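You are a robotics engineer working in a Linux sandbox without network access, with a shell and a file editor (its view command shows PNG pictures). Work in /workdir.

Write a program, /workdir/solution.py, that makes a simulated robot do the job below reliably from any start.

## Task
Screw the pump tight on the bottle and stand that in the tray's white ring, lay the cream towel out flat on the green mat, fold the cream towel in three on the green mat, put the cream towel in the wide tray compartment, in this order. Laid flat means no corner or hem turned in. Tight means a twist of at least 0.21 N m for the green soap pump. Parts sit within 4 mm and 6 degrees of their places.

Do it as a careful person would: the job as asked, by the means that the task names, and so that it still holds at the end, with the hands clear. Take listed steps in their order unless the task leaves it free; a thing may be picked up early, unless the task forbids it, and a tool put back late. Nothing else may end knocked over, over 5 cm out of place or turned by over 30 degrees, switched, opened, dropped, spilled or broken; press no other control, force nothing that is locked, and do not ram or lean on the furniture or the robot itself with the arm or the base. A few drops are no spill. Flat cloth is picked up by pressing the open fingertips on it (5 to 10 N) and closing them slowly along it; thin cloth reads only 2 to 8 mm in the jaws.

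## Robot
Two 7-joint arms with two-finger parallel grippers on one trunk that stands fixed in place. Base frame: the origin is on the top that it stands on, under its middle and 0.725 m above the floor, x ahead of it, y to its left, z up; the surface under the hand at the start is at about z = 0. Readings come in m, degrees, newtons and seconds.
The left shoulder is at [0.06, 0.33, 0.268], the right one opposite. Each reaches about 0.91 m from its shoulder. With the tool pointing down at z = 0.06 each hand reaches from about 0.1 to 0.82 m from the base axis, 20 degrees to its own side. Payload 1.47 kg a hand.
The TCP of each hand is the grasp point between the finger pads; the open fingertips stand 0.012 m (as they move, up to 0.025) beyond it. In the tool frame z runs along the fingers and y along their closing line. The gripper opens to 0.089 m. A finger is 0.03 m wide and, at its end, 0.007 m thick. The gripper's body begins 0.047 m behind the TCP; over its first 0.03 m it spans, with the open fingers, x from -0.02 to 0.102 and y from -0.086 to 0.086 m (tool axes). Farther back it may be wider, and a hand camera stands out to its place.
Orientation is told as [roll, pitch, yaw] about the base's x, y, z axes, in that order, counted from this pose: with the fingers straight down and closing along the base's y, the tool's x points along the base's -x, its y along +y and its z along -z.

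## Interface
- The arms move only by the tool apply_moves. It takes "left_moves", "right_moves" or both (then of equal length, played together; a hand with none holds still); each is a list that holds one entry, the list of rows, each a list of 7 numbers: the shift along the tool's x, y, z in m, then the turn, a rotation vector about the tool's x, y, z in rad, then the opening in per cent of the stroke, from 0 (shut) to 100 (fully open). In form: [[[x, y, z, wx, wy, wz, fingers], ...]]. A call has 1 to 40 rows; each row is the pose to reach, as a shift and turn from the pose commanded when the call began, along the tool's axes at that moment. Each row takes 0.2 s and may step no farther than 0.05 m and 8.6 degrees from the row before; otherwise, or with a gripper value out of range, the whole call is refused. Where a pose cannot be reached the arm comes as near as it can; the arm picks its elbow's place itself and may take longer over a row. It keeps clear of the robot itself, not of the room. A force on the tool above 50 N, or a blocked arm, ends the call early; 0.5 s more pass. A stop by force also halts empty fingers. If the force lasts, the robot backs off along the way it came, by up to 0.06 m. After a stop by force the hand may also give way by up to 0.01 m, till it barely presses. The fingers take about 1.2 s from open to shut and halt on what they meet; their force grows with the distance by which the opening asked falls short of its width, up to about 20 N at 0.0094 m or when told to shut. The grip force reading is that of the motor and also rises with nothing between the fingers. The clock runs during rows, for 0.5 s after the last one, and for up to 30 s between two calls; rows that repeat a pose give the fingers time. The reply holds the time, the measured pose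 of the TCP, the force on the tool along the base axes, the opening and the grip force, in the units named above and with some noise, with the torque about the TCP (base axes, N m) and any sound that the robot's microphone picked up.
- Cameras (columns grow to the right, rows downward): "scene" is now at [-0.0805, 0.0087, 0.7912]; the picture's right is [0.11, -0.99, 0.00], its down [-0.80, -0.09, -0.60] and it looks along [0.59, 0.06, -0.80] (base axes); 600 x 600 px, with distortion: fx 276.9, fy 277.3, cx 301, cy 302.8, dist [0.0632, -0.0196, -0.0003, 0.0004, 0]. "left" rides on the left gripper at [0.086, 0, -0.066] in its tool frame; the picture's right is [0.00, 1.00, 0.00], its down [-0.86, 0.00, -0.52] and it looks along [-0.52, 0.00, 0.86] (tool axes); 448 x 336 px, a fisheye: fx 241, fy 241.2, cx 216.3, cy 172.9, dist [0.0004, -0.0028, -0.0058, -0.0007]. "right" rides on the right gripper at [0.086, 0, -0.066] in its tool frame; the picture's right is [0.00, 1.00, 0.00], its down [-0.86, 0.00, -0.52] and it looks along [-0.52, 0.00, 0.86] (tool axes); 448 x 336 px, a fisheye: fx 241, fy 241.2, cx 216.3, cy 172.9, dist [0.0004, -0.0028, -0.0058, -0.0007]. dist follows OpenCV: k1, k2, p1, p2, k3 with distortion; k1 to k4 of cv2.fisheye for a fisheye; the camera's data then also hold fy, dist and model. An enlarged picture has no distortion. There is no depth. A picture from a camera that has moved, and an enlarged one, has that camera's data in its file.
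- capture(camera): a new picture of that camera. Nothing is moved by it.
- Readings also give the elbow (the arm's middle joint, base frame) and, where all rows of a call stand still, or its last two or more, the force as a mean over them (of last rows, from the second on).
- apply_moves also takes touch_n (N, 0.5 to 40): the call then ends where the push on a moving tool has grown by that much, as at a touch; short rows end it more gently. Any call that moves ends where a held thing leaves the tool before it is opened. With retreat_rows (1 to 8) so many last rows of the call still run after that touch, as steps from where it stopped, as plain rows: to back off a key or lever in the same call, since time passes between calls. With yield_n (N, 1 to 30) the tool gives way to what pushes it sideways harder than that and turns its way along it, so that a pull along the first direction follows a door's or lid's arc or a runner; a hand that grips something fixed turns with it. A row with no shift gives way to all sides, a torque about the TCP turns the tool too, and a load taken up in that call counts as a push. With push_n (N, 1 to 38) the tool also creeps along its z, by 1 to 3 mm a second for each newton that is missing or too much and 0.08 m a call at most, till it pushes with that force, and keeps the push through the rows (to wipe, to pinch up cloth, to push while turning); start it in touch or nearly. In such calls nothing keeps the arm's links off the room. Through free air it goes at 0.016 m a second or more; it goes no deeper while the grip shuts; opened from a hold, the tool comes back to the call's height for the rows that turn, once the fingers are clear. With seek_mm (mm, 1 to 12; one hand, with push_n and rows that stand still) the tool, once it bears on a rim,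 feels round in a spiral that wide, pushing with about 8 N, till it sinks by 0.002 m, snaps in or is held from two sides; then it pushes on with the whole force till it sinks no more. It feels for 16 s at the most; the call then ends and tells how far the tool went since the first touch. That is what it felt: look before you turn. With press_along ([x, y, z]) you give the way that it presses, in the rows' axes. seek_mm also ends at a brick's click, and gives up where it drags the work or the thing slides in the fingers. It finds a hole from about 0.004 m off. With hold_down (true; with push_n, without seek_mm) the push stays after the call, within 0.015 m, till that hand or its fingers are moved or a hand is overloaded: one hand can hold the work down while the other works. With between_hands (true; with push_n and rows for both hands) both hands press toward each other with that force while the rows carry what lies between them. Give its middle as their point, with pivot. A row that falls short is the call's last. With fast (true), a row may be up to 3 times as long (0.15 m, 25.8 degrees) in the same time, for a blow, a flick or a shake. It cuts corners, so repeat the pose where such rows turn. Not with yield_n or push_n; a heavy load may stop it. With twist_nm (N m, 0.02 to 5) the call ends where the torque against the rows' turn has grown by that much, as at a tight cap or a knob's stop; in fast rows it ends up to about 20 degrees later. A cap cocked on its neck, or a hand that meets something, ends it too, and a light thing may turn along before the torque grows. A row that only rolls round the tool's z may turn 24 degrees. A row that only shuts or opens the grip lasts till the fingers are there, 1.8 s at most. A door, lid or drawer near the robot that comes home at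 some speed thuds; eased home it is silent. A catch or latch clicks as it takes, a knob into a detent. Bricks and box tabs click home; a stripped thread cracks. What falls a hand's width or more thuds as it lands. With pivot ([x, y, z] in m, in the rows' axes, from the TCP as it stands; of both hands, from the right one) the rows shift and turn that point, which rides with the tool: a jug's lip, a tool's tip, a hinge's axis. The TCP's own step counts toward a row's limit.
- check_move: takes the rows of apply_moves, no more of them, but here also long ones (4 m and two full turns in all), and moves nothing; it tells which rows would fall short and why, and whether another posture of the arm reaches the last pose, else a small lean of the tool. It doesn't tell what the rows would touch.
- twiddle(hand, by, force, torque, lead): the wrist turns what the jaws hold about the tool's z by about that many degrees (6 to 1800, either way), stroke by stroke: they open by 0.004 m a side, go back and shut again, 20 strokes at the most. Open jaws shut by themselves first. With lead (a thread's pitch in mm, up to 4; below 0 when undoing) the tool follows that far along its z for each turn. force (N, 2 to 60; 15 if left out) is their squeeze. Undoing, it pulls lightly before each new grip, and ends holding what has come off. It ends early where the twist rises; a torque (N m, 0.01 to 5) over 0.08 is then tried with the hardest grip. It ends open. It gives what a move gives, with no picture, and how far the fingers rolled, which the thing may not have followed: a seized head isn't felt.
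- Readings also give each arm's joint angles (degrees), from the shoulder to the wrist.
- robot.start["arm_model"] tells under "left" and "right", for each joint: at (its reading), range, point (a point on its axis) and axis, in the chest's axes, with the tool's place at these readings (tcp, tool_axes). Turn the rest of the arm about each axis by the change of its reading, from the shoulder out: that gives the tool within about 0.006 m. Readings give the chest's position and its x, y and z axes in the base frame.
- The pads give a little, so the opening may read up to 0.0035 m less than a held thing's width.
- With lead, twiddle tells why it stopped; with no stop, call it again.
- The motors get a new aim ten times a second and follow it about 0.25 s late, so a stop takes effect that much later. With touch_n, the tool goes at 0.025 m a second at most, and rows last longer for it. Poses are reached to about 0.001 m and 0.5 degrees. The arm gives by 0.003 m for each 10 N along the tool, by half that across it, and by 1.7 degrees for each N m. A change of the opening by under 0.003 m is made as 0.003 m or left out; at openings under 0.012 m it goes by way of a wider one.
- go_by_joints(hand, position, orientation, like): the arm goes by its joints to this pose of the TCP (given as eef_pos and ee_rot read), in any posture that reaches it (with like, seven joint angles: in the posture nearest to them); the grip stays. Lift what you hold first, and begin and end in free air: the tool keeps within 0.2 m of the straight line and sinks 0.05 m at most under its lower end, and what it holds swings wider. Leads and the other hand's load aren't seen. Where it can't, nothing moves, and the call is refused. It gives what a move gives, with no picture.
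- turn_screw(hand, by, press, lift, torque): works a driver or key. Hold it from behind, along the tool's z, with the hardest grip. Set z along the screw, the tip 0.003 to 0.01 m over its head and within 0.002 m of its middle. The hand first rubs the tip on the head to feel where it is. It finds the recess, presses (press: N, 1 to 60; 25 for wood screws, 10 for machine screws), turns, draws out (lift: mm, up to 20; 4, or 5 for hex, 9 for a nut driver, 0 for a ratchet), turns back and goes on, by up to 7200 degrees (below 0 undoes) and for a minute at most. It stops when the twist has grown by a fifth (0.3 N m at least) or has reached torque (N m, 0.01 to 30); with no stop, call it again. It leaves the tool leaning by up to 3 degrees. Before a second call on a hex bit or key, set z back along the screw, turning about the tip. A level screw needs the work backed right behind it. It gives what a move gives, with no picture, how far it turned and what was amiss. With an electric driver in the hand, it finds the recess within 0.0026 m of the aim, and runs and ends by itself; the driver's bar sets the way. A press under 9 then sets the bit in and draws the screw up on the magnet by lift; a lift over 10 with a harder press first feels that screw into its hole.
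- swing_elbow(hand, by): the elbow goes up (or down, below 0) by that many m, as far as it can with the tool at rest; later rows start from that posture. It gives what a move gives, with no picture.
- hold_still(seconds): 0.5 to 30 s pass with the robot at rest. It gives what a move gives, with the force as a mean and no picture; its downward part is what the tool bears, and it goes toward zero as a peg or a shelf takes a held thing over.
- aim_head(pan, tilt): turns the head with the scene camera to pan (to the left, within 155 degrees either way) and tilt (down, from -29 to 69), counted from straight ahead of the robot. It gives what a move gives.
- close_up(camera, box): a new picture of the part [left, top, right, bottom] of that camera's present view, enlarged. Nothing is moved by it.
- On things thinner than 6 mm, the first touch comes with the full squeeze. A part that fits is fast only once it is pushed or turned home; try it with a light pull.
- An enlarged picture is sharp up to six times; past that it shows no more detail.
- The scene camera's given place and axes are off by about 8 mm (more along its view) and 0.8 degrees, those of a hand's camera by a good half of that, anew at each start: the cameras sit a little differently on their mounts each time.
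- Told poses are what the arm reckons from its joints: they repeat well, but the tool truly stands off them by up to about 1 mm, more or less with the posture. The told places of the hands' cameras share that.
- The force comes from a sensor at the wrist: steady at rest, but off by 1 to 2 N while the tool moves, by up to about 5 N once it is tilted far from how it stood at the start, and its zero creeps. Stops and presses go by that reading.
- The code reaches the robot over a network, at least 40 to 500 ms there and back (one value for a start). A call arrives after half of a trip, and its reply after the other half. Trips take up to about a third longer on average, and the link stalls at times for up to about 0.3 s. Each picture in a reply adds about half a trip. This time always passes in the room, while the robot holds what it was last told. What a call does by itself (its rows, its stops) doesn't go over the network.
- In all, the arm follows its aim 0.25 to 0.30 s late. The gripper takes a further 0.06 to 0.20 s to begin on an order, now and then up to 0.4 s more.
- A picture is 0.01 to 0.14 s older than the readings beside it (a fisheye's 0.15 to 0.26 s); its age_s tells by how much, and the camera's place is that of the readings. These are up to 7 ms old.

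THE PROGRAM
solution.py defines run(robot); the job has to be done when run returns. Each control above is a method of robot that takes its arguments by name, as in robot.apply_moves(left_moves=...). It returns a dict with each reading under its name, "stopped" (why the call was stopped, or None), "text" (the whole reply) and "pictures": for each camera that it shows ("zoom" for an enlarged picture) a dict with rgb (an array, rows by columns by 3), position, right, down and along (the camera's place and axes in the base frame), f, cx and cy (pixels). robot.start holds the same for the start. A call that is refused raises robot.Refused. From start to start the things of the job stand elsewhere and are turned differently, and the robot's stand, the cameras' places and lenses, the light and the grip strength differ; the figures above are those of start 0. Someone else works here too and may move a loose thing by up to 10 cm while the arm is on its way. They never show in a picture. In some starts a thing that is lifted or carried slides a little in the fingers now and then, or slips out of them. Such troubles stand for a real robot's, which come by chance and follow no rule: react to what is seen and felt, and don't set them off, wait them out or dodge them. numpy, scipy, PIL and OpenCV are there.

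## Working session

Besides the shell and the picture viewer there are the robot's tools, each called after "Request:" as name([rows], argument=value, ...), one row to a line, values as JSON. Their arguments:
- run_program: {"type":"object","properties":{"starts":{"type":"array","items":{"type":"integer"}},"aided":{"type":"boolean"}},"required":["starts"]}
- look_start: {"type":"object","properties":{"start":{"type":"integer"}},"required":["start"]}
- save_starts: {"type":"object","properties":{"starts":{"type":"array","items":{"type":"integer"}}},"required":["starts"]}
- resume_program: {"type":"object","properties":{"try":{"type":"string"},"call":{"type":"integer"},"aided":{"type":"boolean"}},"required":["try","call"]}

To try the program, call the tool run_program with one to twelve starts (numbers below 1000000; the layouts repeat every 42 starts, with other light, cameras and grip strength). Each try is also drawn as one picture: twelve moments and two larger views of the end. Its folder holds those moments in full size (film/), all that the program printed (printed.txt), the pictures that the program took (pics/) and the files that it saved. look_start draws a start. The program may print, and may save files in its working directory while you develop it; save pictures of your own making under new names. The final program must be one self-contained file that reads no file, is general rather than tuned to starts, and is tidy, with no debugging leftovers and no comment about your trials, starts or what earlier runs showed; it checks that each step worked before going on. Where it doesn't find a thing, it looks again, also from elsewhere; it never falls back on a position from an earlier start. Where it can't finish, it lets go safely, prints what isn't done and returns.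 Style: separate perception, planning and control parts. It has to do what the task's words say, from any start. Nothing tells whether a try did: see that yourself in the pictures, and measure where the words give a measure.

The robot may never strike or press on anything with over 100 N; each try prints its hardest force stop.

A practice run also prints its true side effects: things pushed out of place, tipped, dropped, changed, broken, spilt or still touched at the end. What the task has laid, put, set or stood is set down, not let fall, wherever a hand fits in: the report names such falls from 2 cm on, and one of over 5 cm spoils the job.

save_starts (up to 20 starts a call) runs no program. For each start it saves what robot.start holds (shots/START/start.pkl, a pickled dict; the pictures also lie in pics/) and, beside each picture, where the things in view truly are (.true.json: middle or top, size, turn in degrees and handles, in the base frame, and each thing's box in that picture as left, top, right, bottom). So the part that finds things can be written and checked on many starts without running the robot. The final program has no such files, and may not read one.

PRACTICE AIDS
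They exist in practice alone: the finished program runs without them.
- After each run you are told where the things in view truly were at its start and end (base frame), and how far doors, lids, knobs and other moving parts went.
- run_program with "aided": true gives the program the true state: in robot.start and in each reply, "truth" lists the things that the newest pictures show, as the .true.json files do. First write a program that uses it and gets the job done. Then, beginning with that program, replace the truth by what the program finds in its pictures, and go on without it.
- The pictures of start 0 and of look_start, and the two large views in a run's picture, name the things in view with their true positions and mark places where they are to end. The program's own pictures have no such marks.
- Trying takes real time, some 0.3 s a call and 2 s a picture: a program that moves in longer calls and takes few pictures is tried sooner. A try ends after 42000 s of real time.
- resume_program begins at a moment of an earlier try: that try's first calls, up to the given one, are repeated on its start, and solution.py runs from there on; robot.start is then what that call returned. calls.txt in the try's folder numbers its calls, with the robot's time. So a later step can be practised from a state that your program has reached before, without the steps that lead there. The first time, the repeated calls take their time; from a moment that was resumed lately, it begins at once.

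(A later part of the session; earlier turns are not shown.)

```bash
cd /workdir; cat src/24_towel_see.py
```

```text
# ---------------------------------------------------------------- perception: the towel

DOUBLED_SHARE = 0.72


class Corner:
    """A point of the towel's outline; `inward` is the bearing that halves its angle."""

    def __init__(self, point, inward, angle=90.0, fault=0.0, index=0):
        self.point, self.inward, self.angle, self.fault, self.index = at_height(point, 0.0), inward, angle, fault, index


class Hem:
    """A side of the towel between two corners; the cloth lies to the left of the way from the first to the second."""

    def __init__(self, first, second, long):
        self.corners, self.long, self.fault = (first, second), long, 0.0
        self.along = unit(second.point - first.point)
        self.outward = np.cross(self.along, UP)
        self.length, self.depth = TOWEL_SIZE if long else TOWEL_SIZE[::-1]


def fit_line(points):
    """Middle, direction and roughness of the line through level points."""
    middle = points.mean(0)
    _, spread, axes = np.linalg.svd(points[:, :2] - middle[:2], full_matrices=False)
    direction = at_height(axes[0], 0.0)
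    return middle, direction * np.sign(direction @ (points[-1] - points[0])), spread[1] / np.sqrt(len(points))


class Outline:
    """The towel as seen from above: the share of its area that shows, its counter-clockwise outline and the corners on that."""

    STEP = 0.002

    def __init__(self, picture, centre, radius, hidden=None, height=0.004):
        self.view = view = TopView(picture, centre, radius, 0.0015, height)
        self.share, self.points, self.corners, self.mask = 0.0, np.zeros((0, 3)), [], np.zeros(view.kind.shape, bool)
        hues = picture.hues(cv2.GaussianBlur(view.colours, (0, 0), 1.0)) - HUES[TOWEL]
        bright = view.colours.max(-1) > 24
        cloth = bright & (hues[..., 0] > -0.19) & (hues[..., 0] < 0.12) & (np.abs(hues[..., 1] + 0.015) < 0.095)
        unseen = ~cloth & ~np.isin(view.kind, (MAT, TABLE, TRAY))
        if hidden is not None:
            unseen |= hidden(view.points)
            cloth &= ~unseen
        self.unseen = ndimage.binary_opening(unseen, iterations=4)
        labels, count = ndimage.label(ndimage.binary_opening(cloth, iterations=2))
        if not count:
            return
        cloth = labels == 1 + np.argmax(np.bincount(labels.ravel())[1:])
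        hull = cv2.fillConvexPoly(np.zeros(cloth.shape, np.uint8), cv2.convexHull(np.argwhere(cloth)[:, ::-1].copy()), 1)
        self.mask = ndimage.binary_fill_holes(ndimage.binary_closing(cloth | (hull.astype(bool) & self.unseen), iterations=2))
        border = max(cv2.findContours(self.mask.astype(np.uint8), cv2.RETR_EXTERNAL, cv2.CHAIN_APPROX_NONE)[0], key=len)
        self.share = self.mask.sum() * view.cell ** 2 / TOWEL_SIZE.prod()
        if self.share > 0.01:
            self._trace(view.place(border[:, 0, ::-1]) * [1, 1, 0])
            self._find_corners()

    def _trace(self, points):
        points = ndimage.gaussian_filter1d(points, 1.0, axis=0, mode="wrap")
        if np.cross(points, np.roll(points, -1, 0))[:, 2].sum() < 0:
            points = points[::-1]
        run = np.r_[0, np.cumsum(np.linalg.norm(np.diff(points, axis=0), axis=1))]
        self.points = np.stack([np.interp(np.arange(0, run[-1], self.STEP), run, p) for p in points.T], 1)

    def section(self, first, last):
        return self.points[np.arange(first, first + (last - first) % len(self.points) + 1) % len(self.points)]

    def _find_corners(self):
        ahead, behind = (np.roll(self.points, -k, 0) - self.points for k in (12, -12))
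        angles = np.degrees(np.arctan2(np.cross(ahead, behind)[:, 2], np.sum(ahead * behind, 1))) % 360
        doubtful = ndimage.binary_dilation(self.unseen, iterations=5).astype(np.float32)
        for i in np.flatnonzero((angles == ndimage.minimum_filter1d(angles, 17, mode="wrap")) & (angles < 140)):
            (a, back, rough_a), (b, on, rough_b) = fit_line(self.section(i - 20, i - 3)[::-1]), fit_line(self.section(i + 3, i + 20))
            angle = (bearing(back) - bearing(on)) % 360
            tip = self.points[i]
            meeting = a + back * np.cross(b - a, on)[2] / (np.cross(back, on)[2] + 1e-9)
            blunt = min(np.linalg.norm(meeting - tip), 0.02)
            fault = np.sqrt(((angle - 87) / 24) ** 2 + (rough_a ** 2 + rough_b ** 2) / 0.0016 ** 2 + (blunt / 0.007) ** 2)
            fault += 3 * self.view.at(doubtful, self.section(i - 6, i + 6)).max()
            point = meeting if blunt < 0.006 else tip
            self.corners.append(Corner(point, bearing(on) + angle / 2, angle, fault, i))

    def best_corners(self):
        """Corners in the order in which they are likely to be the towel's own: clean, and standing out."""
        middle = self.points.mean(0)
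        return sorted(self.corners, key=lambda c: c.fault - 8 * np.linalg.norm(c.point - middle))

    def nearest(self, point, within):
        near = [c for c in self.corners if np.linalg.norm(c.point - at_height(point, 0)) < within]
        return min(near, key=lambda c: np.linalg.norm(c.point - at_height(point, 0)) + 0.004 * c.fault, default=None)

    def hems(self):
        """Whole hems that lie open along the outline, the cleanest first.

        On a towel that lies doubled along its diagonal, only a short hem from a clean corner to one of its ends counts."""
        doubled, hems = self.share < DOUBLED_SHARE, []
        extent = {c: np.linalg.norm(self.points - c.point, axis=1).max() for c in self.corners}
        for a, b in itertools.permutations(self.corners, 2):
            chord, line = b.point - a.point, self.section(a.index, b.index)
            length, dent = np.linalg.norm(chord), np.cross(unit(chord), line - a.point)[:, 2]
            hem = Hem(a, b, length > TOWEL_SIZE.mean())
            lack, (inner, outer) = hem.length - length, sorted((a, b), key=extent.get)
            if not (-0.015 < lack < 0.07 and np.abs(dent).max() < 0.13 * length and len(line) * self.STEP < 1.15 * length):
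                continue
            hem.fault = 80 * dent.max() - 40 * dent.min() + 50 * max(lack - 0.005, 0)
            if doubled and not hem.long and inner.fault < 1.6 and extent[outer] > max(0.4, max(extent.values()) - 0.025):
                hem.fault += 3 * inner.fault
                hems.append(hem)
            elif not doubled and min(a.fault, b.fault) < 1.6:
                hem.fault += min(a.fault, 2.5) + min(b.fault, 2.5)
                hems.append(hem)
        return sorted(hems, key=lambda hem: hem.fault)

    def far_end(self, start, way):
        """The end of the towel that lies farthest from a point, roughly in a given direction."""
        offsets = self.points - start
        index = int(np.argmax(np.linalg.norm(offsets, axis=1) + offsets @ unit(way)))
        tip = self.points[index]
        body = self.view.points[self.mask] * [1, 1, 0]
        inward = bearing(body[np.linalg.norm(body - tip, axis=1) < 0.06].mean(0) - tip)
        corner = self.nearest(tip, 0.012)
        return corner if corner and corner.fault < 1.6 else Corner(tip, inward, 60.0, 3.0, index)

    def rectangle(self):
        """The rectangle that fits the outline, its length first and pointing to the left."""
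        (x, y), size, yaw = cv2.minAreaRect(self.points[:, :2].astype(np.float32) * 1000)
        box = Box([x / 1000, y / 1000], yaw, np.array(size) / 1000)
        for _ in range(3):
            local = box.local(self.points)
            excess = np.abs(local) - box.size / 2
            axis, rows = excess.argmax(1), np.arange(len(local))
            sign = np.sign(local[rows, axis])
            slopes = np.zeros((len(local), 5))
            slopes[rows, axis], slopes[rows, 2 + axis] = sign, 0.5
            slopes[:, 4] = -sign * np.where(axis == 0, local[:, 1], -local[:, 0])
            step = optimize.least_squares(lambda s: slopes @ s - excess.max(1), np.zeros(5), loss="soft_l1", f_scale=0.003).x
            box = Box(box.world(*step[:2]), box.yaw + np.degrees(step[4]), box.size + step[2:4])
        yaw = box.yaw + (90 if box.size[1] > box.size[0] else 0)
        return Box(box.centre, 90 + wrap(yaw - 90, 180), np.sort(box.size)[::-1])

    def tips(self, box):
        """The points of the outline that stand out farthest towards a box's corners, in the order of these."""
        tips = []
        for corner in box.corners():
            way = unit(np.sign(box.local(corner)) @ [box.along, box.across])
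            index = int(np.argmax(self.points @ way))
            found = self.nearest(self.points[index], 0.008)
            tips.append(Corner(found.point if found else self.points[index], bearing(-way), index=index))
        return tips

    def shortfall(self, box):
        """How far the worst place of a box's outline is from the towel's."""
        rim = np.linspace(box.corners(), np.roll(box.corners(), 1, 0), 12).reshape(-1, 1, 3)
        return np.linalg.norm(rim - self.points, axis=-1).min(1).max()

    def has_moved(self, later):
        """Whether a later view from the same camera shows bare mat where the towel lay."""
        bared = self.mask & ~self.unseen & (later.view.kind == MAT) & ~later.unseen
        return ndimage.binary_erosion(bared, iterations=3).sum() * self.view.cell ** 2 > 3e-4


class Clutter:
    """How far each place on the table is from the things that stand around the mat."""

    def __init__(self, mat, tray, pictures):
        self.centre, self.free = mat.centre, False
        for picture in pictures:
            self.add(picture)
        self.free |= (mat.distance(self.view.points) < 0.003) | (tray.distance(self.view.points) < 0.03)
        self._measure()

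    def add(self, picture):
        self.view = TopView(picture, self.centre, 0.6, 0.005)
        self.free = self.free | ndimage.binary_opening(np.isin(self.view.kind, (MAT, TABLE)), iterations=2)

    def update(self, outline):
        """Takes in a new picture; where the towel lies there is no clutter."""
        self.add(outline.view.picture)
        self.free |= outline.view.at(ndimage.binary_dilation(outline.mask, iterations=5).astype(np.float32), self.view.points) > 0.5
        self._measure()

    def _measure(self):
        free = ndimage.binary_closing(self.free, iterations=2)
        self.field = (ndimage.distance_transform_edt(free) - ndimage.distance_transform_edt(~free)) * self.view.cell

    def distance(self, points):
        return self.view.at(self.field, points)
```

```bash
cd /workdir; cat src/35_plan.py src/37_cloth_plan.py
```

```text
# ---------------------------------------------------------------- planning: motions

class Room:
    """Where the arms may go: low over the known work area only, and clear of the things in it."""

    SAFE_HEIGHT = 0.36
    LOW_HEIGHT = 0.05

    def __init__(self):
        self.mat = self.tray = self.clutter = None
        self.things = {}

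    def floor(self, point):
        """The point on the tray's floor or on the table that lies under a point."""
        return at_height(point, TRAY_FLOOR if self.tray.distance(point) < 0 else 0.0)

    def gap(self, balls, ignore=()):
        centres, radii = balls[:, 4:], BALL_RADII[4:]
        x, y, z = centres[..., 0], centres[..., 1], centres[..., 2] - radii
        within = np.minimum(0.62 - np.abs(y) - radii, 0.95 - x - radii)
        low = np.minimum(np.minimum(0.43 - x - radii, x - radii + 0.17), z - self.LOW_HEIGHT)
        if self.mat is not None:
            off = self.mat.distance(centres)
            low = np.maximum(low, np.maximum(0.06 - off, np.minimum(0.11 - off - radii, z - self.LOW_HEIGHT)))
        if self.tray is not None:
            near = 0.33 - self.tray.distance(centres) - radii
            low = np.maximum(low, near)
            if abs(self.tray.centre[1]) > 0.25:
                within = np.where(y * self.tray.centre[1] > 0, np.maximum(within, near), within)
        gaps = [within.min(1), np.maximum(low, z - self.SAFE_HEIGHT).min(1)]
        if self.tray is not None:
            gaps.append(np.maximum(self.tray.distance(centres) - radii, z - 0.015)[:, :-2].min(1))
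        if self.clutter is not None:
            gaps.append(np.maximum(self.clutter.distance(centres) - radii, z - 0.04).min(1))
        for name, thing in self.things.items():
            if name not in ignore:
                gaps.append(ball_gaps(centres, radii, thing[:, :3], thing[:, 3]))
        return np.min(gaps, axis=0)


class Plan:
    """One chosen way through a script: its number, its poses and the joints along them; `stops` ties these together."""

    def __init__(self, index, poses, joints, merit, counts):
        self.index, self.poses, self.joints, self.merit = index, poses, joints, merit
        self.stops = np.cumsum([0] + counts)


class Planner:
    """Chooses among scripts (lists of tool poses) by rehearsing them on the model of the arms."""

    def __init__(self, start, room):
        self.arms = {hand: Arm(start, hand) for hand in HANDS}
        self.room = room

    @staticmethod
    def _counts(*script_sets):
        return [max(steps_between(s[i], s[i + 1], 0.07, 16.0) for scripts in script_sets for s in scripts)
                for i in range(len(script_sets[0][0]) - 1)]

    def _rehearse(self, hand, scripts, counts, now, from_here, costs, ignore, other):
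        """Feasible runs of the scripts, best first: script numbers, joints, balls and merits."""
        arm = self.arms[hand]
        paths = [s[:1] + [pose for a, b, n in zip(s, s[1:], counts) for pose in interpolate(a, b, n)] for s in scripts]
        positions = np.array([[pose[0] for pose in path] for path in paths])
        axes = np.array([[pose[1] for pose in path] for path in paths])
        if from_here:
            q, owner = np.tile(now, (len(scripts), 1)), np.arange(len(scripts))
        else:
            q, owner = arm.postures(positions[:, 0], axes[:, 0])
        other_balls = None if other is None else self.arms[OTHER[hand]].balls(other[None])[0]
        joints, balls = np.zeros((len(q), 0, 7)), np.zeros((len(q), 0, len(BALL_RADII), 3))
        ease = np.tile([1.0, 1.0], (len(q), 1))
        for k in range(positions.shape[1]):
            if not len(q):
                break
            q, miss = arm.solve(q, positions[owner, k], axes[owner, k], 4 if k else 8)
            b = arm.balls(q)
            gap = np.minimum(arm.clearance(b), self.room.gap(b, ignore))
            if other_balls is not None:
                gap = np.minimum(gap, ball_gaps(b, BALL_RADII, other_balls, KEPT_RADII))
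            if k or not from_here:
                ease = np.minimum(ease, np.stack([gap, arm.room_in_joints(q)], 1))
            keep = (miss < 0.004) & (ease[:, 0] > 0) & (ease[:, 1] > 0.01)
            joints, balls = np.concatenate([joints, q[:, None]], 1)[keep], np.concatenate([balls, b[:, None]], 1)[keep]
            q, owner, ease = q[keep], owner[keep], ease[keep]
        if not len(q):
            return owner, joints, balls, np.zeros(0)
        merit = (40 * np.minimum(ease[:, 0], 0.035) + 3 * np.minimum(ease[:, 1], 0.35)
                 + 4 * np.minimum(balls[:, :, FIRST_ELBOW_BALL, 2].min(1), 0.52)
                 - 0.12 * np.linalg.norm(joints[:, 0] - now, axis=1) - np.asarray(costs)[owner])
        order = np.argsort(-merit)
        return owner[order], joints[order], balls[order], merit[order]

    def one(self, hand, scripts, now, costs=None, from_here=False, ignore=()):
        """Plans for one hand, best first, while the other arm stays where it is."""
        costs = np.zeros(len(scripts)) if costs is None else costs
        counts = self._counts(scripts)
        owner, joints, _, merit = self._rehearse(hand, scripts, counts, now[hand], from_here, costs, ignore, now[OTHER[hand]])
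        return [Plan(int(i), scripts[i], q, m, counts) for i, q, m in zip(owner, joints, merit)]

    def both(self, scripts, now, costs=None, from_here=(), ignore=()):
        """The best pair of plans for both hands moving together, or None."""
        counts = self._counts(*scripts.values())
        runs = {}
        for hand in HANDS:
            cost = np.zeros(len(scripts[hand])) if costs is None else costs[hand]
            run = self._rehearse(hand, scripts[hand], counts, now[hand], hand in from_here, cost, ignore, None)
            if not len(run[0]):
                return None
            spread = np.argsort([np.sum(run[0][:i] == script) for i, script in enumerate(run[0])], kind="stable")
            runs[hand] = [part[spread[:36]] for part in run]
        left, right = runs["left"], runs["right"]
        first = FIRST_ELBOW_BALL
        outer = slice(first, None)
        gaps = np.array([ball_gaps(b[None, :, outer], BALL_RADII[outer], right[2][:, :, outer], BALL_RADII[outer]).min(1)
                         for b in left[2]])
        for hand, shape in (("left", (-1, 1)), ("right", (1, -1))):
            base = runs[OTHER[hand]][2][0, 0, :first]
            gaps = np.minimum(gaps, ball_gaps(runs[hand][2], BALL_RADII, base, BALL_RADII[:first]).min(1).reshape(shape))
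        merit = np.where(gaps > 0, left[3][:, None] + right[3][None, :] + 60 * np.minimum(gaps, 0.04), -np.inf)
        best = np.unravel_index(np.argmax(merit), merit.shape)
        if not np.isfinite(merit[best]):
            return None
        return {hand: Plan(int(runs[hand][0][i]), scripts[hand][runs[hand][0][i]], runs[hand][1][i], merit[best], counts)
                for hand, i in zip(HANDS, best)}

    def swing_gap(self, hand, start, goal, other, ignore=()):
        """Smallest gap on the way when all joints go evenly from one posture to another."""
        arm = self.arms[hand]
        balls = arm.balls(np.linspace(start, goal, 24)[1:-1])
        other_balls = self.arms[OTHER[hand]].balls(other[None])[0]
        return min(arm.clearance(balls).min(), self.room.gap(balls, ignore).min(),
                   ball_gaps(balls, BALL_RADII, other_balls, BALL_RADII).min())

    def route(self, hand, goal, now, ignore=(), detour=False):
        """Postures that lead to the goal posture: straight if that is clear, else by a higher way, else none."""
        arm, start, other = self.arms[hand], now[hand], now[OTHER[hand]]
        if not detour and self.swing_gap(hand, start, goal, other, ignore) > 0.012:
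            return [goal]
        ends = np.array([start, goal])
        tcp, axes = arm.forward(ends)[:2]
        raised, _ = arm.solve(ends, np.column_stack([tcp[:, :2], np.maximum(tcp[:, 2] + 0.05, 0.36)]), axes, 12)
        raised = np.where(arm.room_in_joints(raised)[:, None] > 0, raised, ends)
        rests = [np.r_[READY_POSTURE[:6], roll] for roll in (0.0, np.clip(start[6], -2, 2), np.clip(goal[6], -2, 2))]
        routes = [] if detour else [[], [raised[0]], [raised[1]], [raised[0], raised[1]]]
        routes += [[rest] for rest in rests] + [[raised[0], rest, raised[1]] for rest in rests]
        gaps = np.array([min(self.swing_gap(hand, a, b, other, ignore) for a, b in zip([start] + stops, stops + [goal]))
                         for stops in routes])
        best = np.argmax(np.minimum(gaps, 0.015) - 0.001 * np.array([len(stops) for stops in routes]))
        return routes[best] + [goal] if gaps[best] > min(0.0, self.swing_gap(hand, start, start, other, ignore)) - 0.003 else []

    def legs(self, hand, start, goal):
        """Postures on the even way from one to another, so many that the tool goes fairly straight between them."""
        for count in range(1, 6):
            way = self.arms[hand].forward(np.linspace(start, goal, 8 * count + 1))[0]
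            parts = [way[8 * k:8 * k + 9] for k in range(count)]
            if all(np.linalg.norm(part - np.linspace(part[0], part[-1], 9), axis=1).max() < 0.16
                   and part[:, 2].min() > part[[0, -1], 2].min() - 0.035 for part in parts):
                break
        return np.linspace(start, goal, count + 1)[1:]

    def reachable(self, hand, plans, now):
        """The best of the plans to whose beginning there is a route, or None."""
        return next((plan for plan in plans[:1] + plans[1:24:4] if self.route(hand, plan.joints[0], now)), None)


# ---------------------------------------------------------------- planning: the towel

PINCH_HEIGHT = 0.02
FINGER_REACH = 0.025            # of the shut fingers beyond the TCP
HOVER_HEIGHT = 0.12
LAY_HEIGHT = 0.034
HANG_HEIGHT = 0.52
# Ways of pinching a corner: how far in from its tip, the fingers' turn against the line that halves it, their opening.
WIDE_PINCH = (0.025, 0, 0.071)
SMALL_PINCH = (0.02, 0, 0.045)
TIP_PINCH = (0.014, 90, 0.05)


def choose_site(room):
    """Where the flat towel fits best: on the mat, off the tray and the pole, its length across the robot."""
    ticks = np.linspace(-0.5, 0.5, 17)
    rim = np.array([(a, b) for a in ticks for b in ticks if 0.5 in (abs(a), abs(b))]) * TOWEL_SIZE
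    u, v = np.meshgrid(np.arange(-0.15, 0.151, 0.005), np.arange(-0.15, 0.151, 0.005))
    centres = room.mat.world(u.ravel(), v.ravel())
    choices = []
    for yaw in 90 + wrap(room.mat.yaw, 90) + np.array([0, -5, 5, -10, 10]):
        shape = Box([0, 0], yaw, TOWEL_SIZE)
        outline = centres[:, None] + shape.world(rim[:, 0], rim[:, 1])
        margins = [(-room.mat.distance(outline).max(1), 1.0, 0.02), (room.tray.distance(outline).min(1) - 0.005, 2.0, 0.02),
                   (shape.distance(-centres) - 0.05, 2.0, 0.02)]
        merit = -sum(weight * np.maximum(wish - margin, 0) ** 2 for margin, weight, wish in margins)
        merit -= 0.004 * np.sum((centres[:, :2] - [0.4, 0.0]) ** 2, axis=1) + 2e-6 * abs(yaw - 90)
        choices.append((merit.max(), Box(centres[merit.argmax()], yaw, TOWEL_SIZE)))
    return max(choices, key=lambda choice: choice[0])[1]


class Pinch:
    """A way of pinching the cloth at a point; `outlet` is the bearing in which the cloth leaves the fingers."""

    def __init__(self, point, outlet, twist, lean, opening, cost):
        self.point, self.outlet, self.twist, self.lean, self.opening, self.cost = point, outlet, twist, lean, opening, cost
        self.axes = tool(outlet + twist, lean)

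    def pose(self, height):
        tip = at_height(self.point, self.point[2] + height - PINCH_HEIGHT + 0.015 * abs(np.sin(np.radians(self.lean))))
        return tip - self.axes[:, 2] * PINCH_HEIGHT, self.axes

    def approach(self):
        return [self.pose(HOVER_HEIGHT), self.pose(PINCH_HEIGHT)]

    def held(self, position, outlet, lean=(0.0, 0.0)):
        """The pose that holds the cloth at a position with its outlet turned to a bearing."""
        return position, tool(outlet + self.twist, *lean)


class Way:
    """A script that begins with a pinch."""

    def __init__(self, pinch, poses, cost):
        self.pinch, self.poses, self.cost = pinch, pinch.approach() + poses, pinch.cost + cost


def fingers_clear(room, point, yaw, opening):
    """Whether the open fingertips can land at a point without meeting the tray's walls or the pole."""
    tips = Box(point, yaw, [0.034, opening + 0.03])
    spots = tips.world(*np.meshgrid(np.linspace(-0.5, 0.5, 3) * tips.size[0], np.linspace(-0.5, 0.5, 7) * tips.size[1]))
    gaps = room.tray.distance(spots)
    return (gaps.min() > 0.004 or gaps.max() < -0.012) and np.linalg.norm(spots[..., :2], axis=-1).min() > 0.055


def corner_pinches(room, corner, style, count=2, leaning=(0, 25, -25)):
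    """The better ways of pinching a corner."""
    (least, twist, opening), places = style, []
    for more, extra in itertools.product((0.0, 0.01, 0.025, 0.045, 0.075), (0, -20, 20, -45, 45, 90)):
        point = corner.point + heading(corner.inward) * (least + more)
        if fingers_clear(room, point, corner.inward + twist + extra, opening):
            places.append((60 * more + abs(extra) / 30, room.floor(point), twist + extra))
    return [Pinch(point, corner.inward, twist + flip, lean, opening, cost + abs(lean) / 20)
            for cost, point, twist in sorted(places, key=lambda place: place[0])[:count]
            for flip in (0, 180) for lean in leaning]


def leans(hand, point):
    """Leans (angle, bearing) worth trying at a point: outwards for reach, inwards near the arm's own foot."""
    offset = point - [0.06, 0.33 * SIDE[hand], 0.07]
    if np.linalg.norm(offset[:2]) < 0.32 and np.linalg.norm(offset) < 0.45:
        return [(0, 0), (25, 180), (45, 180)]
    if np.linalg.norm(offset) > 0.55:
        return [(0, 0), (25, bearing(offset)), (50, bearing(offset))]
    return [(0, 0)] * 3


def trail_ways(site, hand, pinches):
    """Lifting the towel by one point and drawing it down again, so that its lowest corner lies out on the mat."""
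    aside = site.along * SIDE[hand]
    tail, outlet = site.centre - aside * 0.07, bearing(-aside)
    points = [tail + UP * HANG_HEIGHT, tail + aside * 0.08 + UP * 0.44, tail + aside * 0.25 + UP * 0.31,
              tail + aside * 0.27 + UP * 0.2, tail + aside * 0.27 + UP * 0.06]
    return [Way(pinch, [pinch.pose(0.2)] + [pinch.held(point, outlet + slack, leans(hand, point)[k]) for point in points],
                abs(slack) / 120 + 0.1 * k) for pinch in pinches for slack in (0, -60, 60, -120, 120) for k in range(3)]


def lay_ways(site, hand, pinches, span, drop, sense):
    """Holding the towel up by two points `span` apart and laying it down, drawn along `sense` times x."""
    aside, onward = site.along * SIDE[hand], -site.across * sense
    end = site.centre + aside * span / 2 + onward * (drop / 2 - 0.014)
    start = end - onward * (drop + 0.02)
    outlet = bearing(-aside - onward * (0.9 if drop > 0.22 else 0.3))
    middle = site.centre + aside * 0.15 + UP * (drop + 0.09)
    points = [middle, middle + aside * (span / 2 - 0.15), start + UP * (drop + 0.04), start + onward * 0.07 + UP * (drop - 0.02),
              end - onward * 0.04 + UP * (LAY_HEIGHT + 0.012), end + UP * LAY_HEIGHT]
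    return [Way(pinch, [pinch.pose(0.07)] + [pinch.held(point, outlet + slack, leans(hand, point)[k]) for point in points],
                abs(slack) / 40 + 0.2 * k) for pinch in pinches for slack in (0, -30, 30, -70, 70) for k in range(3)]


def fold_ways(pinches, out, reach):
    """Turning a flap over: its edge lies towards `out`, and the pinched point goes `reach` the other way."""
    ways = []
    for pinch, tip_over in itertools.product(pinches, VAR["tip"]):
        poses = []
        for angle in (25, 60, 90, 120, 155, 180):
            share, rise = (1 - np.cos(np.radians(angle))) / 2, np.sin(np.radians(angle)) * 0.36 * reach
            axes = turn(np.cross(out, UP), tip_over * angle / 180) @ pinch.axes
            tips = pinch.point - out * reach * share + UP * (rise + 0.004 + angle / 180 * (0.009 + tip_over / 7000))
            poses.append((tips - axes[:, 2] * FINGER_REACH, axes))
        ways.append(Way(pinch, poses + [(poses[-1][0] - axes[:, 2] * 0.05 + UP * 0.03, axes)], (70 - tip_over) / 35))
    return ways


def smoothing_strokes(outline):
    """Lists of strokes (from, by, bearing of the fingers, opening) that draw the outline out to the towel's full size."""
    tips, choices = outline.tips(outline.rectangle()), []
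    for a, b in (tips[:2], tips[2:]):
        full = Box((a.point + b.point) / 2, bearing(b.point - a.point), TOWEL_SIZE)
        bow = np.median(full.local(outline.section(a.index, b.index))[:, 1])
        full = Box(full.world(0, TOWEL_SIZE[1] / 2 + bow / 2), full.yaw, TOWEL_SIZE)
        strokes = [(tip.point + heading(tip.inward) * 0.02, corner - tip.point, tip.inward, 0.015)
                   for tip, corner in zip(outline.tips(full), full.corners()) if (tip.point - corner) @ heading(tip.inward) > 0.006]
        for u, v, normal in [(u, side, side * full.across) for u in (-0.4, 0, 0.4) for side in (1, -1)] + [(s, 0, s * full.along) for s in (1, -1)]:
            offsets = outline.points - full.world(*np.array([u, v]) * TOWEL_SIZE / 2)
            lack = -(offsets[np.abs(np.cross(offsets, normal)[:, 2]) < 0.015] @ normal).max(initial=-0.1)
            if 0.006 < lack < 0.1:
                strokes.append((full.world(*np.array([u, v]) * TOWEL_SIZE / 2) - normal * (lack + 0.016), normal * lack, bearing(normal), 0.06))
        choices.append((np.mean(np.minimum(np.abs(full.distance(outline.points)), 0.01)), strokes))
    return [sorted(strokes, key=lambda stroke: -np.linalg.norm(stroke[1])) for _, strokes in sorted(choices, key=lambda c: c[0])]


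def stroke_ways(room, start, shift, yaw, opening):
    """Pressing on the cloth and drawing it along."""
    ways = []
    for twist, lean in itertools.product(range(0, 360, 30), (0, 25, -25, 45, -45)):
        if all(fingers_clear(room, point, yaw + twist, opening) for point in (start, start + shift)):
            skew = abs(wrap(twist, 180))
            press = Pinch(start, yaw, twist, lean, opening if skew < 20 else 0.015, skew / 60 + abs(lean) / 25)
            ways.append(Way(press, [(press.pose(height)[0] + shift, press.axes) for height in (PINCH_HEIGHT, 0.08)], 0.0))
    return ways


def compartment(tray):
    return Box(tray.world(*COMPARTMENT_IN_TRAY), tray.yaw + 90, COMPARTMENT_SIZE[::-1])


def stow_ways(room, packet, style):
    """Taking the folded towel by one end, carrying it to the tray and drawing it down into the compartment."""
    (inset, twist, opening), place, ways = style, compartment(room.tray), []
    drop = packet.size[0] - inset
    for end, flip, lean in itertools.product((1, -1), (0, 180), (0, 25, -25)):
        point, outlet = packet.world(end * (packet.size[0] / 2 - inset), 0), bearing(-end * packet.along)
        if not fingers_clear(room, point, outlet + twist, opening):
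            continue
        pinch = Pinch(point, outlet, twist + flip, lean, opening, abs(lean) / 20)
        top = packet.world(-end * 0.06, 0, drop + 0.09)
        for sense, tilt in itertools.product((1, -1), (0, 25, -25, 45)):
            onward = place.along * sense
            last = place.centre + onward * (packet.size[0] / 2 - inset) + UP * (TRAY_FLOOR + LAY_HEIGHT + 0.006)
            first = at_height(last - onward * (drop + 0.012), TRAY_FLOOR + drop + 0.035)
            points = [first + UP * 0.05, first, first + onward * 0.06 - UP * 0.05, last - onward * 0.035 + UP * 0.018, last, last + UP * 0.1]
            axes = tool(bearing(-onward) + pinch.twist, tilt, bearing(-onward))
            ways.append(Way(pinch, [pinch.pose(0.05), (top, pinch.axes)] + [(p, axes) for p in points], abs(tilt - 10) / 50))
    return ways
```

```bash
cd /workdir; cat src/40_rig.py src/45_eyes.py
```

```text
# ---------------------------------------------------------------- control

def percent(opening):
    return float(np.clip(100 * opening / STROKE, 0, 100))


def tip_reach(opening):
    """How far the fingertips stand beyond the TCP."""
    return float(np.interp(opening, [0, 0.03, 0.058, 0.08, 0.089], [0.025, 0.0245, 0.0215, 0.0160, 0.012]))


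class Rig:
    """The robot, commanded in the base frame."""

    def __init__(self, robot, planner):
        self.robot, self.planner = robot, planner
        self.reply = robot.start
        self.grip = {hand: 100.0 if self.gap(hand) > 0.02 else 0.0 for hand in HANDS}

    def pose(self, hand):
        return np.array(self.reply[hand + "_eef_pos"]), axes_from_reading(self.reply[hand + "_ee_rot"])

    def gap(self, hand):
        return self.reply[hand + "_finger_gap"]

    def holds(self, hand):
        return self.grip[hand] == 0 and self.gap(hand) > 0.0015

    def force(self, hand):
        return np.array(self.reply[hand + "_force"])

    def torque(self, hand):
        return np.array(self.reply[hand + "_wrist_torque"])

    def joints(self):
        return {hand: np.radians(self.reply[hand + "_joint angles"]) for hand in HANDS}

    def stopped(self):
        return self.reply["stopped"] or ""

    def lost_hold(self):
        return "left the tool" in self.stopped()

    def fell_short(self):
        return "out of reach" in self.reply["text"]

    def aim_head(self, pan, tilt):
        self.reply = self.robot.aim_head(pan=pan, tilt=tilt)

    def wait(self, seconds):
        self.reply = self.robot.hold_still(seconds=seconds)

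    def send(self, rows, **options):
        """Plays rows that are given in the tool frames; False if the call ended early."""
        self.reply = self.robot.apply_moves(**{hand + "_moves": [r] for hand, r in rows.items()}, **options)
        for hand, r in rows.items():
            self.grip[hand] = r[-1][6]
        return not (self.stopped() or self.fell_short())

    def _rows(self, hand, poses, grip):
        (origin, axes), rows, last = self.pose(hand), [], np.zeros(3)
        for position, target in poses:
            spin = Rotation.from_matrix(axes.T @ target).as_rotvec()
            if np.linalg.norm(spin - last) > np.pi:
                spin -= 2 * np.pi * unit(spin)
            rows.append([*map(float, axes.T @ (position - origin)), *map(float, spin), grip])
            last = spin
        return rows

    def follow(self, scripts, step=0.04, step_angle=7.5, grips=None, rest=0, **options):
        """Takes each hand through its list of poses, together; False if they didn't get through."""
        ways = {hand: [self.pose(hand)] + list(poses) for hand, poses in scripts.items()}
        counts = [max(steps_between(way[i], way[i + 1], step, step_angle) for way in ways.values())
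                  for i in range(len(next(iter(scripts.values()))))]
        tracks = {hand: [pose for a, b, n in zip(way, way[1:], counts) for pose in interpolate(a, b, n)] + way[-1:] * rest
                  for hand, way in ways.items()}
        grips = {**self.grip, **(grips or {})}
        first, holding, alarms = 0, list(filter(self.holds, scripts)), 0
        while first < sum(counts) + rest:
            part = {hand: track[first:first + 40] for hand, track in tracks.items()}
            if self.send({hand: self._rows(hand, poses, grips[hand]) for hand, poses in part.items()}, **options):
                first += 40
            elif self.lost_hold() and all(map(self.holds, holding)) and alarms < 3:
                off = sum(np.linalg.norm([p - self.pose(hand)[0] for p, _ in poses], axis=1) for hand, poses in part.items())
                first, alarms = first + int(off.argmin()), alarms + 1
            else:
                return False
        return True

    def move(self, hand, *poses, grip=None, **options):
        return self.follow({hand: poses}, grips=None if grip is None else {hand: grip}, **options)

    def carry(self, hand, *poses, **options):
        """Moves a hand that must get through, and must keep what it holds."""
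        if not self.move(hand, *poses, **options):
            raise Mishap(self.stopped() or "a pose was out of reach")

    def shift(self, hand, offset, **options):
        position, axes = self.pose(hand)
        return self.move(hand, (position + offset, axes), **options)

    def set_fingers(self, hands, *grips, **options):
        """Opens or shuts through the given openings (per cent) with the tools at rest."""
        return self.send({hand: [[0.0] * 6 + [float(g)] for g in grips] for hand in hands}, **options)

    def in_reach(self, scripts):
        """Whether the robot itself expects to get through these poses."""
        rows = {hand + "_moves": [self._rows(hand, poses, self.grip[hand])] for hand, poses in scripts.items()}
        try:
            return "fall short" not in self.robot.check_move(**rows)["text"]
        except self.robot.Refused:
            return True

    def _swing(self, hand, posture):
        for q in self.planner.legs(hand, self.joints()[hand], posture):
            tcp, axes = self.planner.arms[hand].forward(q[None])[:2]
            try:
                self.reply = self.robot.go_by_joints(hand=hand, position=tcp[0].tolist(), like=np.degrees(q).tolist(),
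                                                     orientation=reading_from_axes(axes[0]).tolist())
            except self.robot.Refused:
                return False
            if self.stopped():
                raise Mishap(self.stopped())
        return True

    def swing_to(self, hand, posture, ignore=()):
        """Goes by the joints to a posture, in free air."""
        if np.abs(posture - self.joints()[hand]).max() < 0.02:
            return True
        for detour in (False, True):
            route = self.planner.route(hand, posture, self.joints(), ignore, detour)
            if not route or all(self._swing(hand, q) for q in route):
                return bool(route)
        return False

    def begin(self, hand, plans, ignore=(), check=True):
        """Brings the hand to the first pose of the best plan that it can go through with, and gives that plan."""
        for plan in plans[:1] + plans[1:24:4]:
            if self.swing_to(hand, plan.joints[0], ignore):
                if not check or len(plan.poses) == 1 or self.in_reach({hand: plan.poses[1:]}):
                    return plan
        raise Mishap(f"the {hand} arm finds no way")

    def rest(self, hand):
        return self.swing_to(hand, REST_POSTURE)

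    def settle(self, hand):
        """Lets the hand stand for as long as its camera lags."""
        self.set_fingers([hand], self.grip[hand])

    def set_down(self, hand, lowest=0.02):
        """Lowers what a hand holds until it meets something, lets go and lifts the hand."""
        if self.holds(hand):
            position, axes = self.pose(hand)
            self.move(hand, (at_height(position, lowest), axes), step=0.003, touch_n=2.5)
        self.set_fingers([hand], 50, 100)
        position, axes = self.pose(hand)
        if position[2] < 0.2:
            back = position - axes[:, 2] * 0.06
            self.move(hand, (back, axes), (at_height(back, max(back[2], 0.22)), axes), step=0.03)


class Eyes:
    """Takes pictures, moving a hand's camera where that is needed, and hands them to the perception."""

    def __init__(self, rig):
        self.rig, self.planner, self.room = rig, rig.planner, rig.planner.room
        self.errors = {camera: np.zeros(6) for camera in MOUNT_ERROR}
        self.whole = {camera: (self._place(camera), Picture(data)) for camera, data in rig.reply["pictures"].items()}
        self.casts = {camera: colour_cast([picture]) for camera, (_, picture) in self.whole.items()}
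        self.glare = {camera: 20 * np.mean(picture.rgb.min(-1) > 245) for camera, (_, picture) in self.whole.items()}

    def _place(self, camera):
        return self.rig.pose(camera) if camera in HANDS else (np.zeros(3), np.eye(3))

    def _camera(self, camera):
        """The camera's last whole picture, as if it were taken from where the camera is now."""
        (then, then_axes), picture = self.whole[camera]
        now, axes = self._place(camera)
        return picture.carried(axes @ then_axes.T, now - axes @ then_axes.T @ then)

    def _capture(self, camera):
        picture = Picture(self.rig.robot.capture(camera=camera)["pictures"][camera], self.casts[camera])
        self.whole[camera] = self._place(camera), picture
        return picture

    def picture(self, camera, around=None, radius=None):
        """A picture from the calibrated camera; with `around`, enlarged on a ball of that radius about that point."""
        view = self._camera(camera)
        if around is None:
            return corrected(self._capture(camera), view.axes, self.errors[camera])
        height, width = view.rgb.shape[:2]
        half = min(view.f * np.arctan(radius / np.linalg.norm(around - view.position)), height / 2)
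        u, v = np.clip(view.project(around), half, np.array([width, height]) - half)
        box = [int(round(edge)) for edge in (u - half, v - half, u + half, v + half)]
        data = self.rig.robot.close_up(camera=camera, box=box)["pictures"]["zoom"]
        return corrected(Picture(data, self.casts[camera]), view.axes, self.errors[camera])

    def visit(self, hand, target, distance, yaws=range(0, 360, 30), slants=(0, 15, 30, 45)):
        """Brings a hand's camera to look at a target; False if the arm finds no such view."""
        views = list(itertools.product(yaws, slants, (1.0, 1.2)))
        scripts = [[viewpoint(target, yaw, distance * more, 90 - slant)] for yaw, slant, more in views]
        costs = [slant / 15 + 3 * (more - 1) for _, slant, more in views]
        try:
            self.rig.begin(hand, self.planner.one(hand, scripts, self.rig.joints(), costs))
        except Mishap:
            return False
        self.rig.settle(hand)
        return True

    def survey(self):
        """Finds the mat and the tray, and calibrates all cameras on the mat's edges."""
        rig, room = self.rig, self.room
        shots = [(camera, picture.axes, Picture(picture.data, self.casts[camera])) for camera, (_, picture) in self.whole.items()]

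        def shoot(camera):
            picture = self._capture(camera)
            shots.append((camera, picture.axes, picture))
        for hand in HANDS:
            rig.swing_to(hand, READY_POSTURE)
            shoot(hand)
            rig.rest(hand)
        shoot("scene")
        for pan in (None, 0, 45, -45):
            if pan is not None:
                rig.aim_head(pan, 55)
                shoot("scene")
            pictures = [shot[2] for shot in shots]
            mat, mat_seen = find_rectangle(pictures, MAT_SIZE, 0.0, MAT, [TABLE])
            tray, tray_seen = find_rectangle(pictures, TRAY_SIZE, 0.012, TRAY, [MAT, TABLE])
            if mat_seen > 0.3 and tray_seen > 0.6:
                break
        else:
            raise Failure("the mat or the tray is not in sight")
        room.mat, room.tray = mat, tray
        room.things["survey"] = np.array([[*tray.centre[:2], 0.0, 0.24]])
        target = at_height(mat.centre, 0.0) + [max(0.0, 0.25 - mat.centre[0]), 0, 0]
        for hand in HANDS:
            for yaw in (90, 180, 270):
                if self.visit(hand, target, 0.42, (yaw - 15, yaw, yaw + 15)):
                    shoot(hand)
            rig.rest(hand)
        del room.things["survey"]
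        self.casts = {camera: colour_cast([p for c, _, p in shots if c == camera]) for camera in MOUNT_ERROR}
        shots = [(camera, mount, Picture(picture.data, self.casts[camera])) for camera, mount, picture in shots]
        room.mat, self.errors = calibrate(shots, mat)
        self.overviews = [corrected(picture, mount, self.errors[camera]) for camera, mount, picture in shots]
        room.tray = refine_tray(self.overviews, tray)

    def search(self, name, spots, examine):
        """Looks down on each spot in turn, with either hand, until examine(hand, spot) finds the thing."""
        for distance, spot in itertools.product((0.36, 0.46), spots):
            for hand in sorted(HANDS, key=lambda h: self.glare[h] - self.rig.holds(h) - SIDE[h] * (spot[1] - 0.03)):
                self.rig.rest(OTHER[hand])
                if self.visit(hand, spot, distance):
                    found = examine(hand, self.room.floor(spot))
                    if found is not None:
                        return found
        raise Failure(f"the {name} is nowhere to be seen")

    def ring_near(self, hand, spot, reach):
        spot = at_height(spot, TRAY_FLOOR)
        ring, plain = find_circles(self.picture(hand, spot, reach + 0.04), spot, reach, [RING_CIRCLE])
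        return ring if plain > 0.4 else None

    def neck_near(self, hand, foot, circles=NECK_CIRCLES, least=0.35):
        """The foot of the open bottle, seen from close above."""
        foot = self.room.floor(foot)
        foot, plain = find_circles(self.picture(hand, foot + UP * NECK_HEIGHT, 0.04), foot, 0.018, circles)
        return foot if plain > least else None

    def bottle_near(self, hand, spot):
        foot, plain = find_circles(self.picture(hand, spot, 0.19), spot, 0.17, BOTTLE_CIRCLES)
        if plain < 0.1 or not self.visit(hand, foot + UP * NECK_HEIGHT, 0.22):
            return None
        first, facing = self.neck_near(hand, foot), bearing(-self.rig.pose(hand)[1][:, 0])
        if first is None or not self.visit(hand, first + UP * NECK_HEIGHT, 0.22, facing + np.array([180, 150, 210]), (0, 15)):
            return first
        second = self.neck_near(hand, first)
        return None if second is None else (first + second) / 2

    def pump_near(self, hand, spot, with_bottle):
        for green in green_spots(self.picture(hand), spot, 0.3)[:3]:
            pump = PumpView(self.picture(hand, green, 0.07)).find(green, self.room.floor(green)[2], with_bottle)
            if pump.match > 0.65:
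                return pump
        return None

    def pump_view(self, hand, pump):
        return PumpView(self.picture(hand, pump.collar + pump.stem * 0.016, 0.042))

    def hidden(self, picture, camera):
        """Tells which points the robot's own parts hide from a camera."""
        joints = self.rig.joints()
        parts = [POLE_BALLS + [0, 0, 0, 0.012], [[0.06, 0.33 * side, 0.0, 0.08] for side in (1, -1)], [[0, 0, 0.0, 0.052]]]
        parts += [np.column_stack([self.planner.arms[hand].balls(joints[hand][None])[0], BALL_RADII + 0.008])
                  for hand in HANDS if hand != camera]
        balls = np.vstack(parts)
        balls = balls[np.linalg.norm(balls[:, :3] - picture.position, axis=1) > 0.15]
        return lambda points: behind_balls(picture.position, points, balls)

    def free_spots(self, radius):
        """Places in the wide compartment and on the mat with nothing on the floor around them."""
        room = self.room
        view = TopView(self.picture("scene"), (room.mat.centre + room.tray.centre) / 2, 0.5, 0.005)
        bare = ndimage.distance_transform_edt(ndimage.binary_closing(view.kind == MAT, iterations=2)) * view.cell
        in_tray = compartment(room.tray).world([-0.085, 0.0, 0.085], [0, 0, 0], TRAY_FLOOR)
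        on_mat = [spot for spot in view.points[::12, ::12][bare[::12, ::12] > radius] if room.mat.distance(spot) < 0]
        spots = list(in_tray) + sorted(on_mat, key=lambda spot: np.linalg.norm(spot - [0.45, 0, 0]))[:4]
        return [spot for spot in spots if all(np.linalg.norm(thing[0, :2] - spot[:2]) > radius + 0.035 for thing in room.things.values())]

    def towel(self, camera="scene", around=None, radius=0.36):
        """The towel's outline; by default all of the mat is looked at."""
        around = self.room.mat.centre if around is None else at_height(around, 0.0)
        picture = self.picture(camera, around, radius) if camera == "scene" else self.picture(camera)
        return Outline(picture, around, radius, self.hidden(picture, camera))
```

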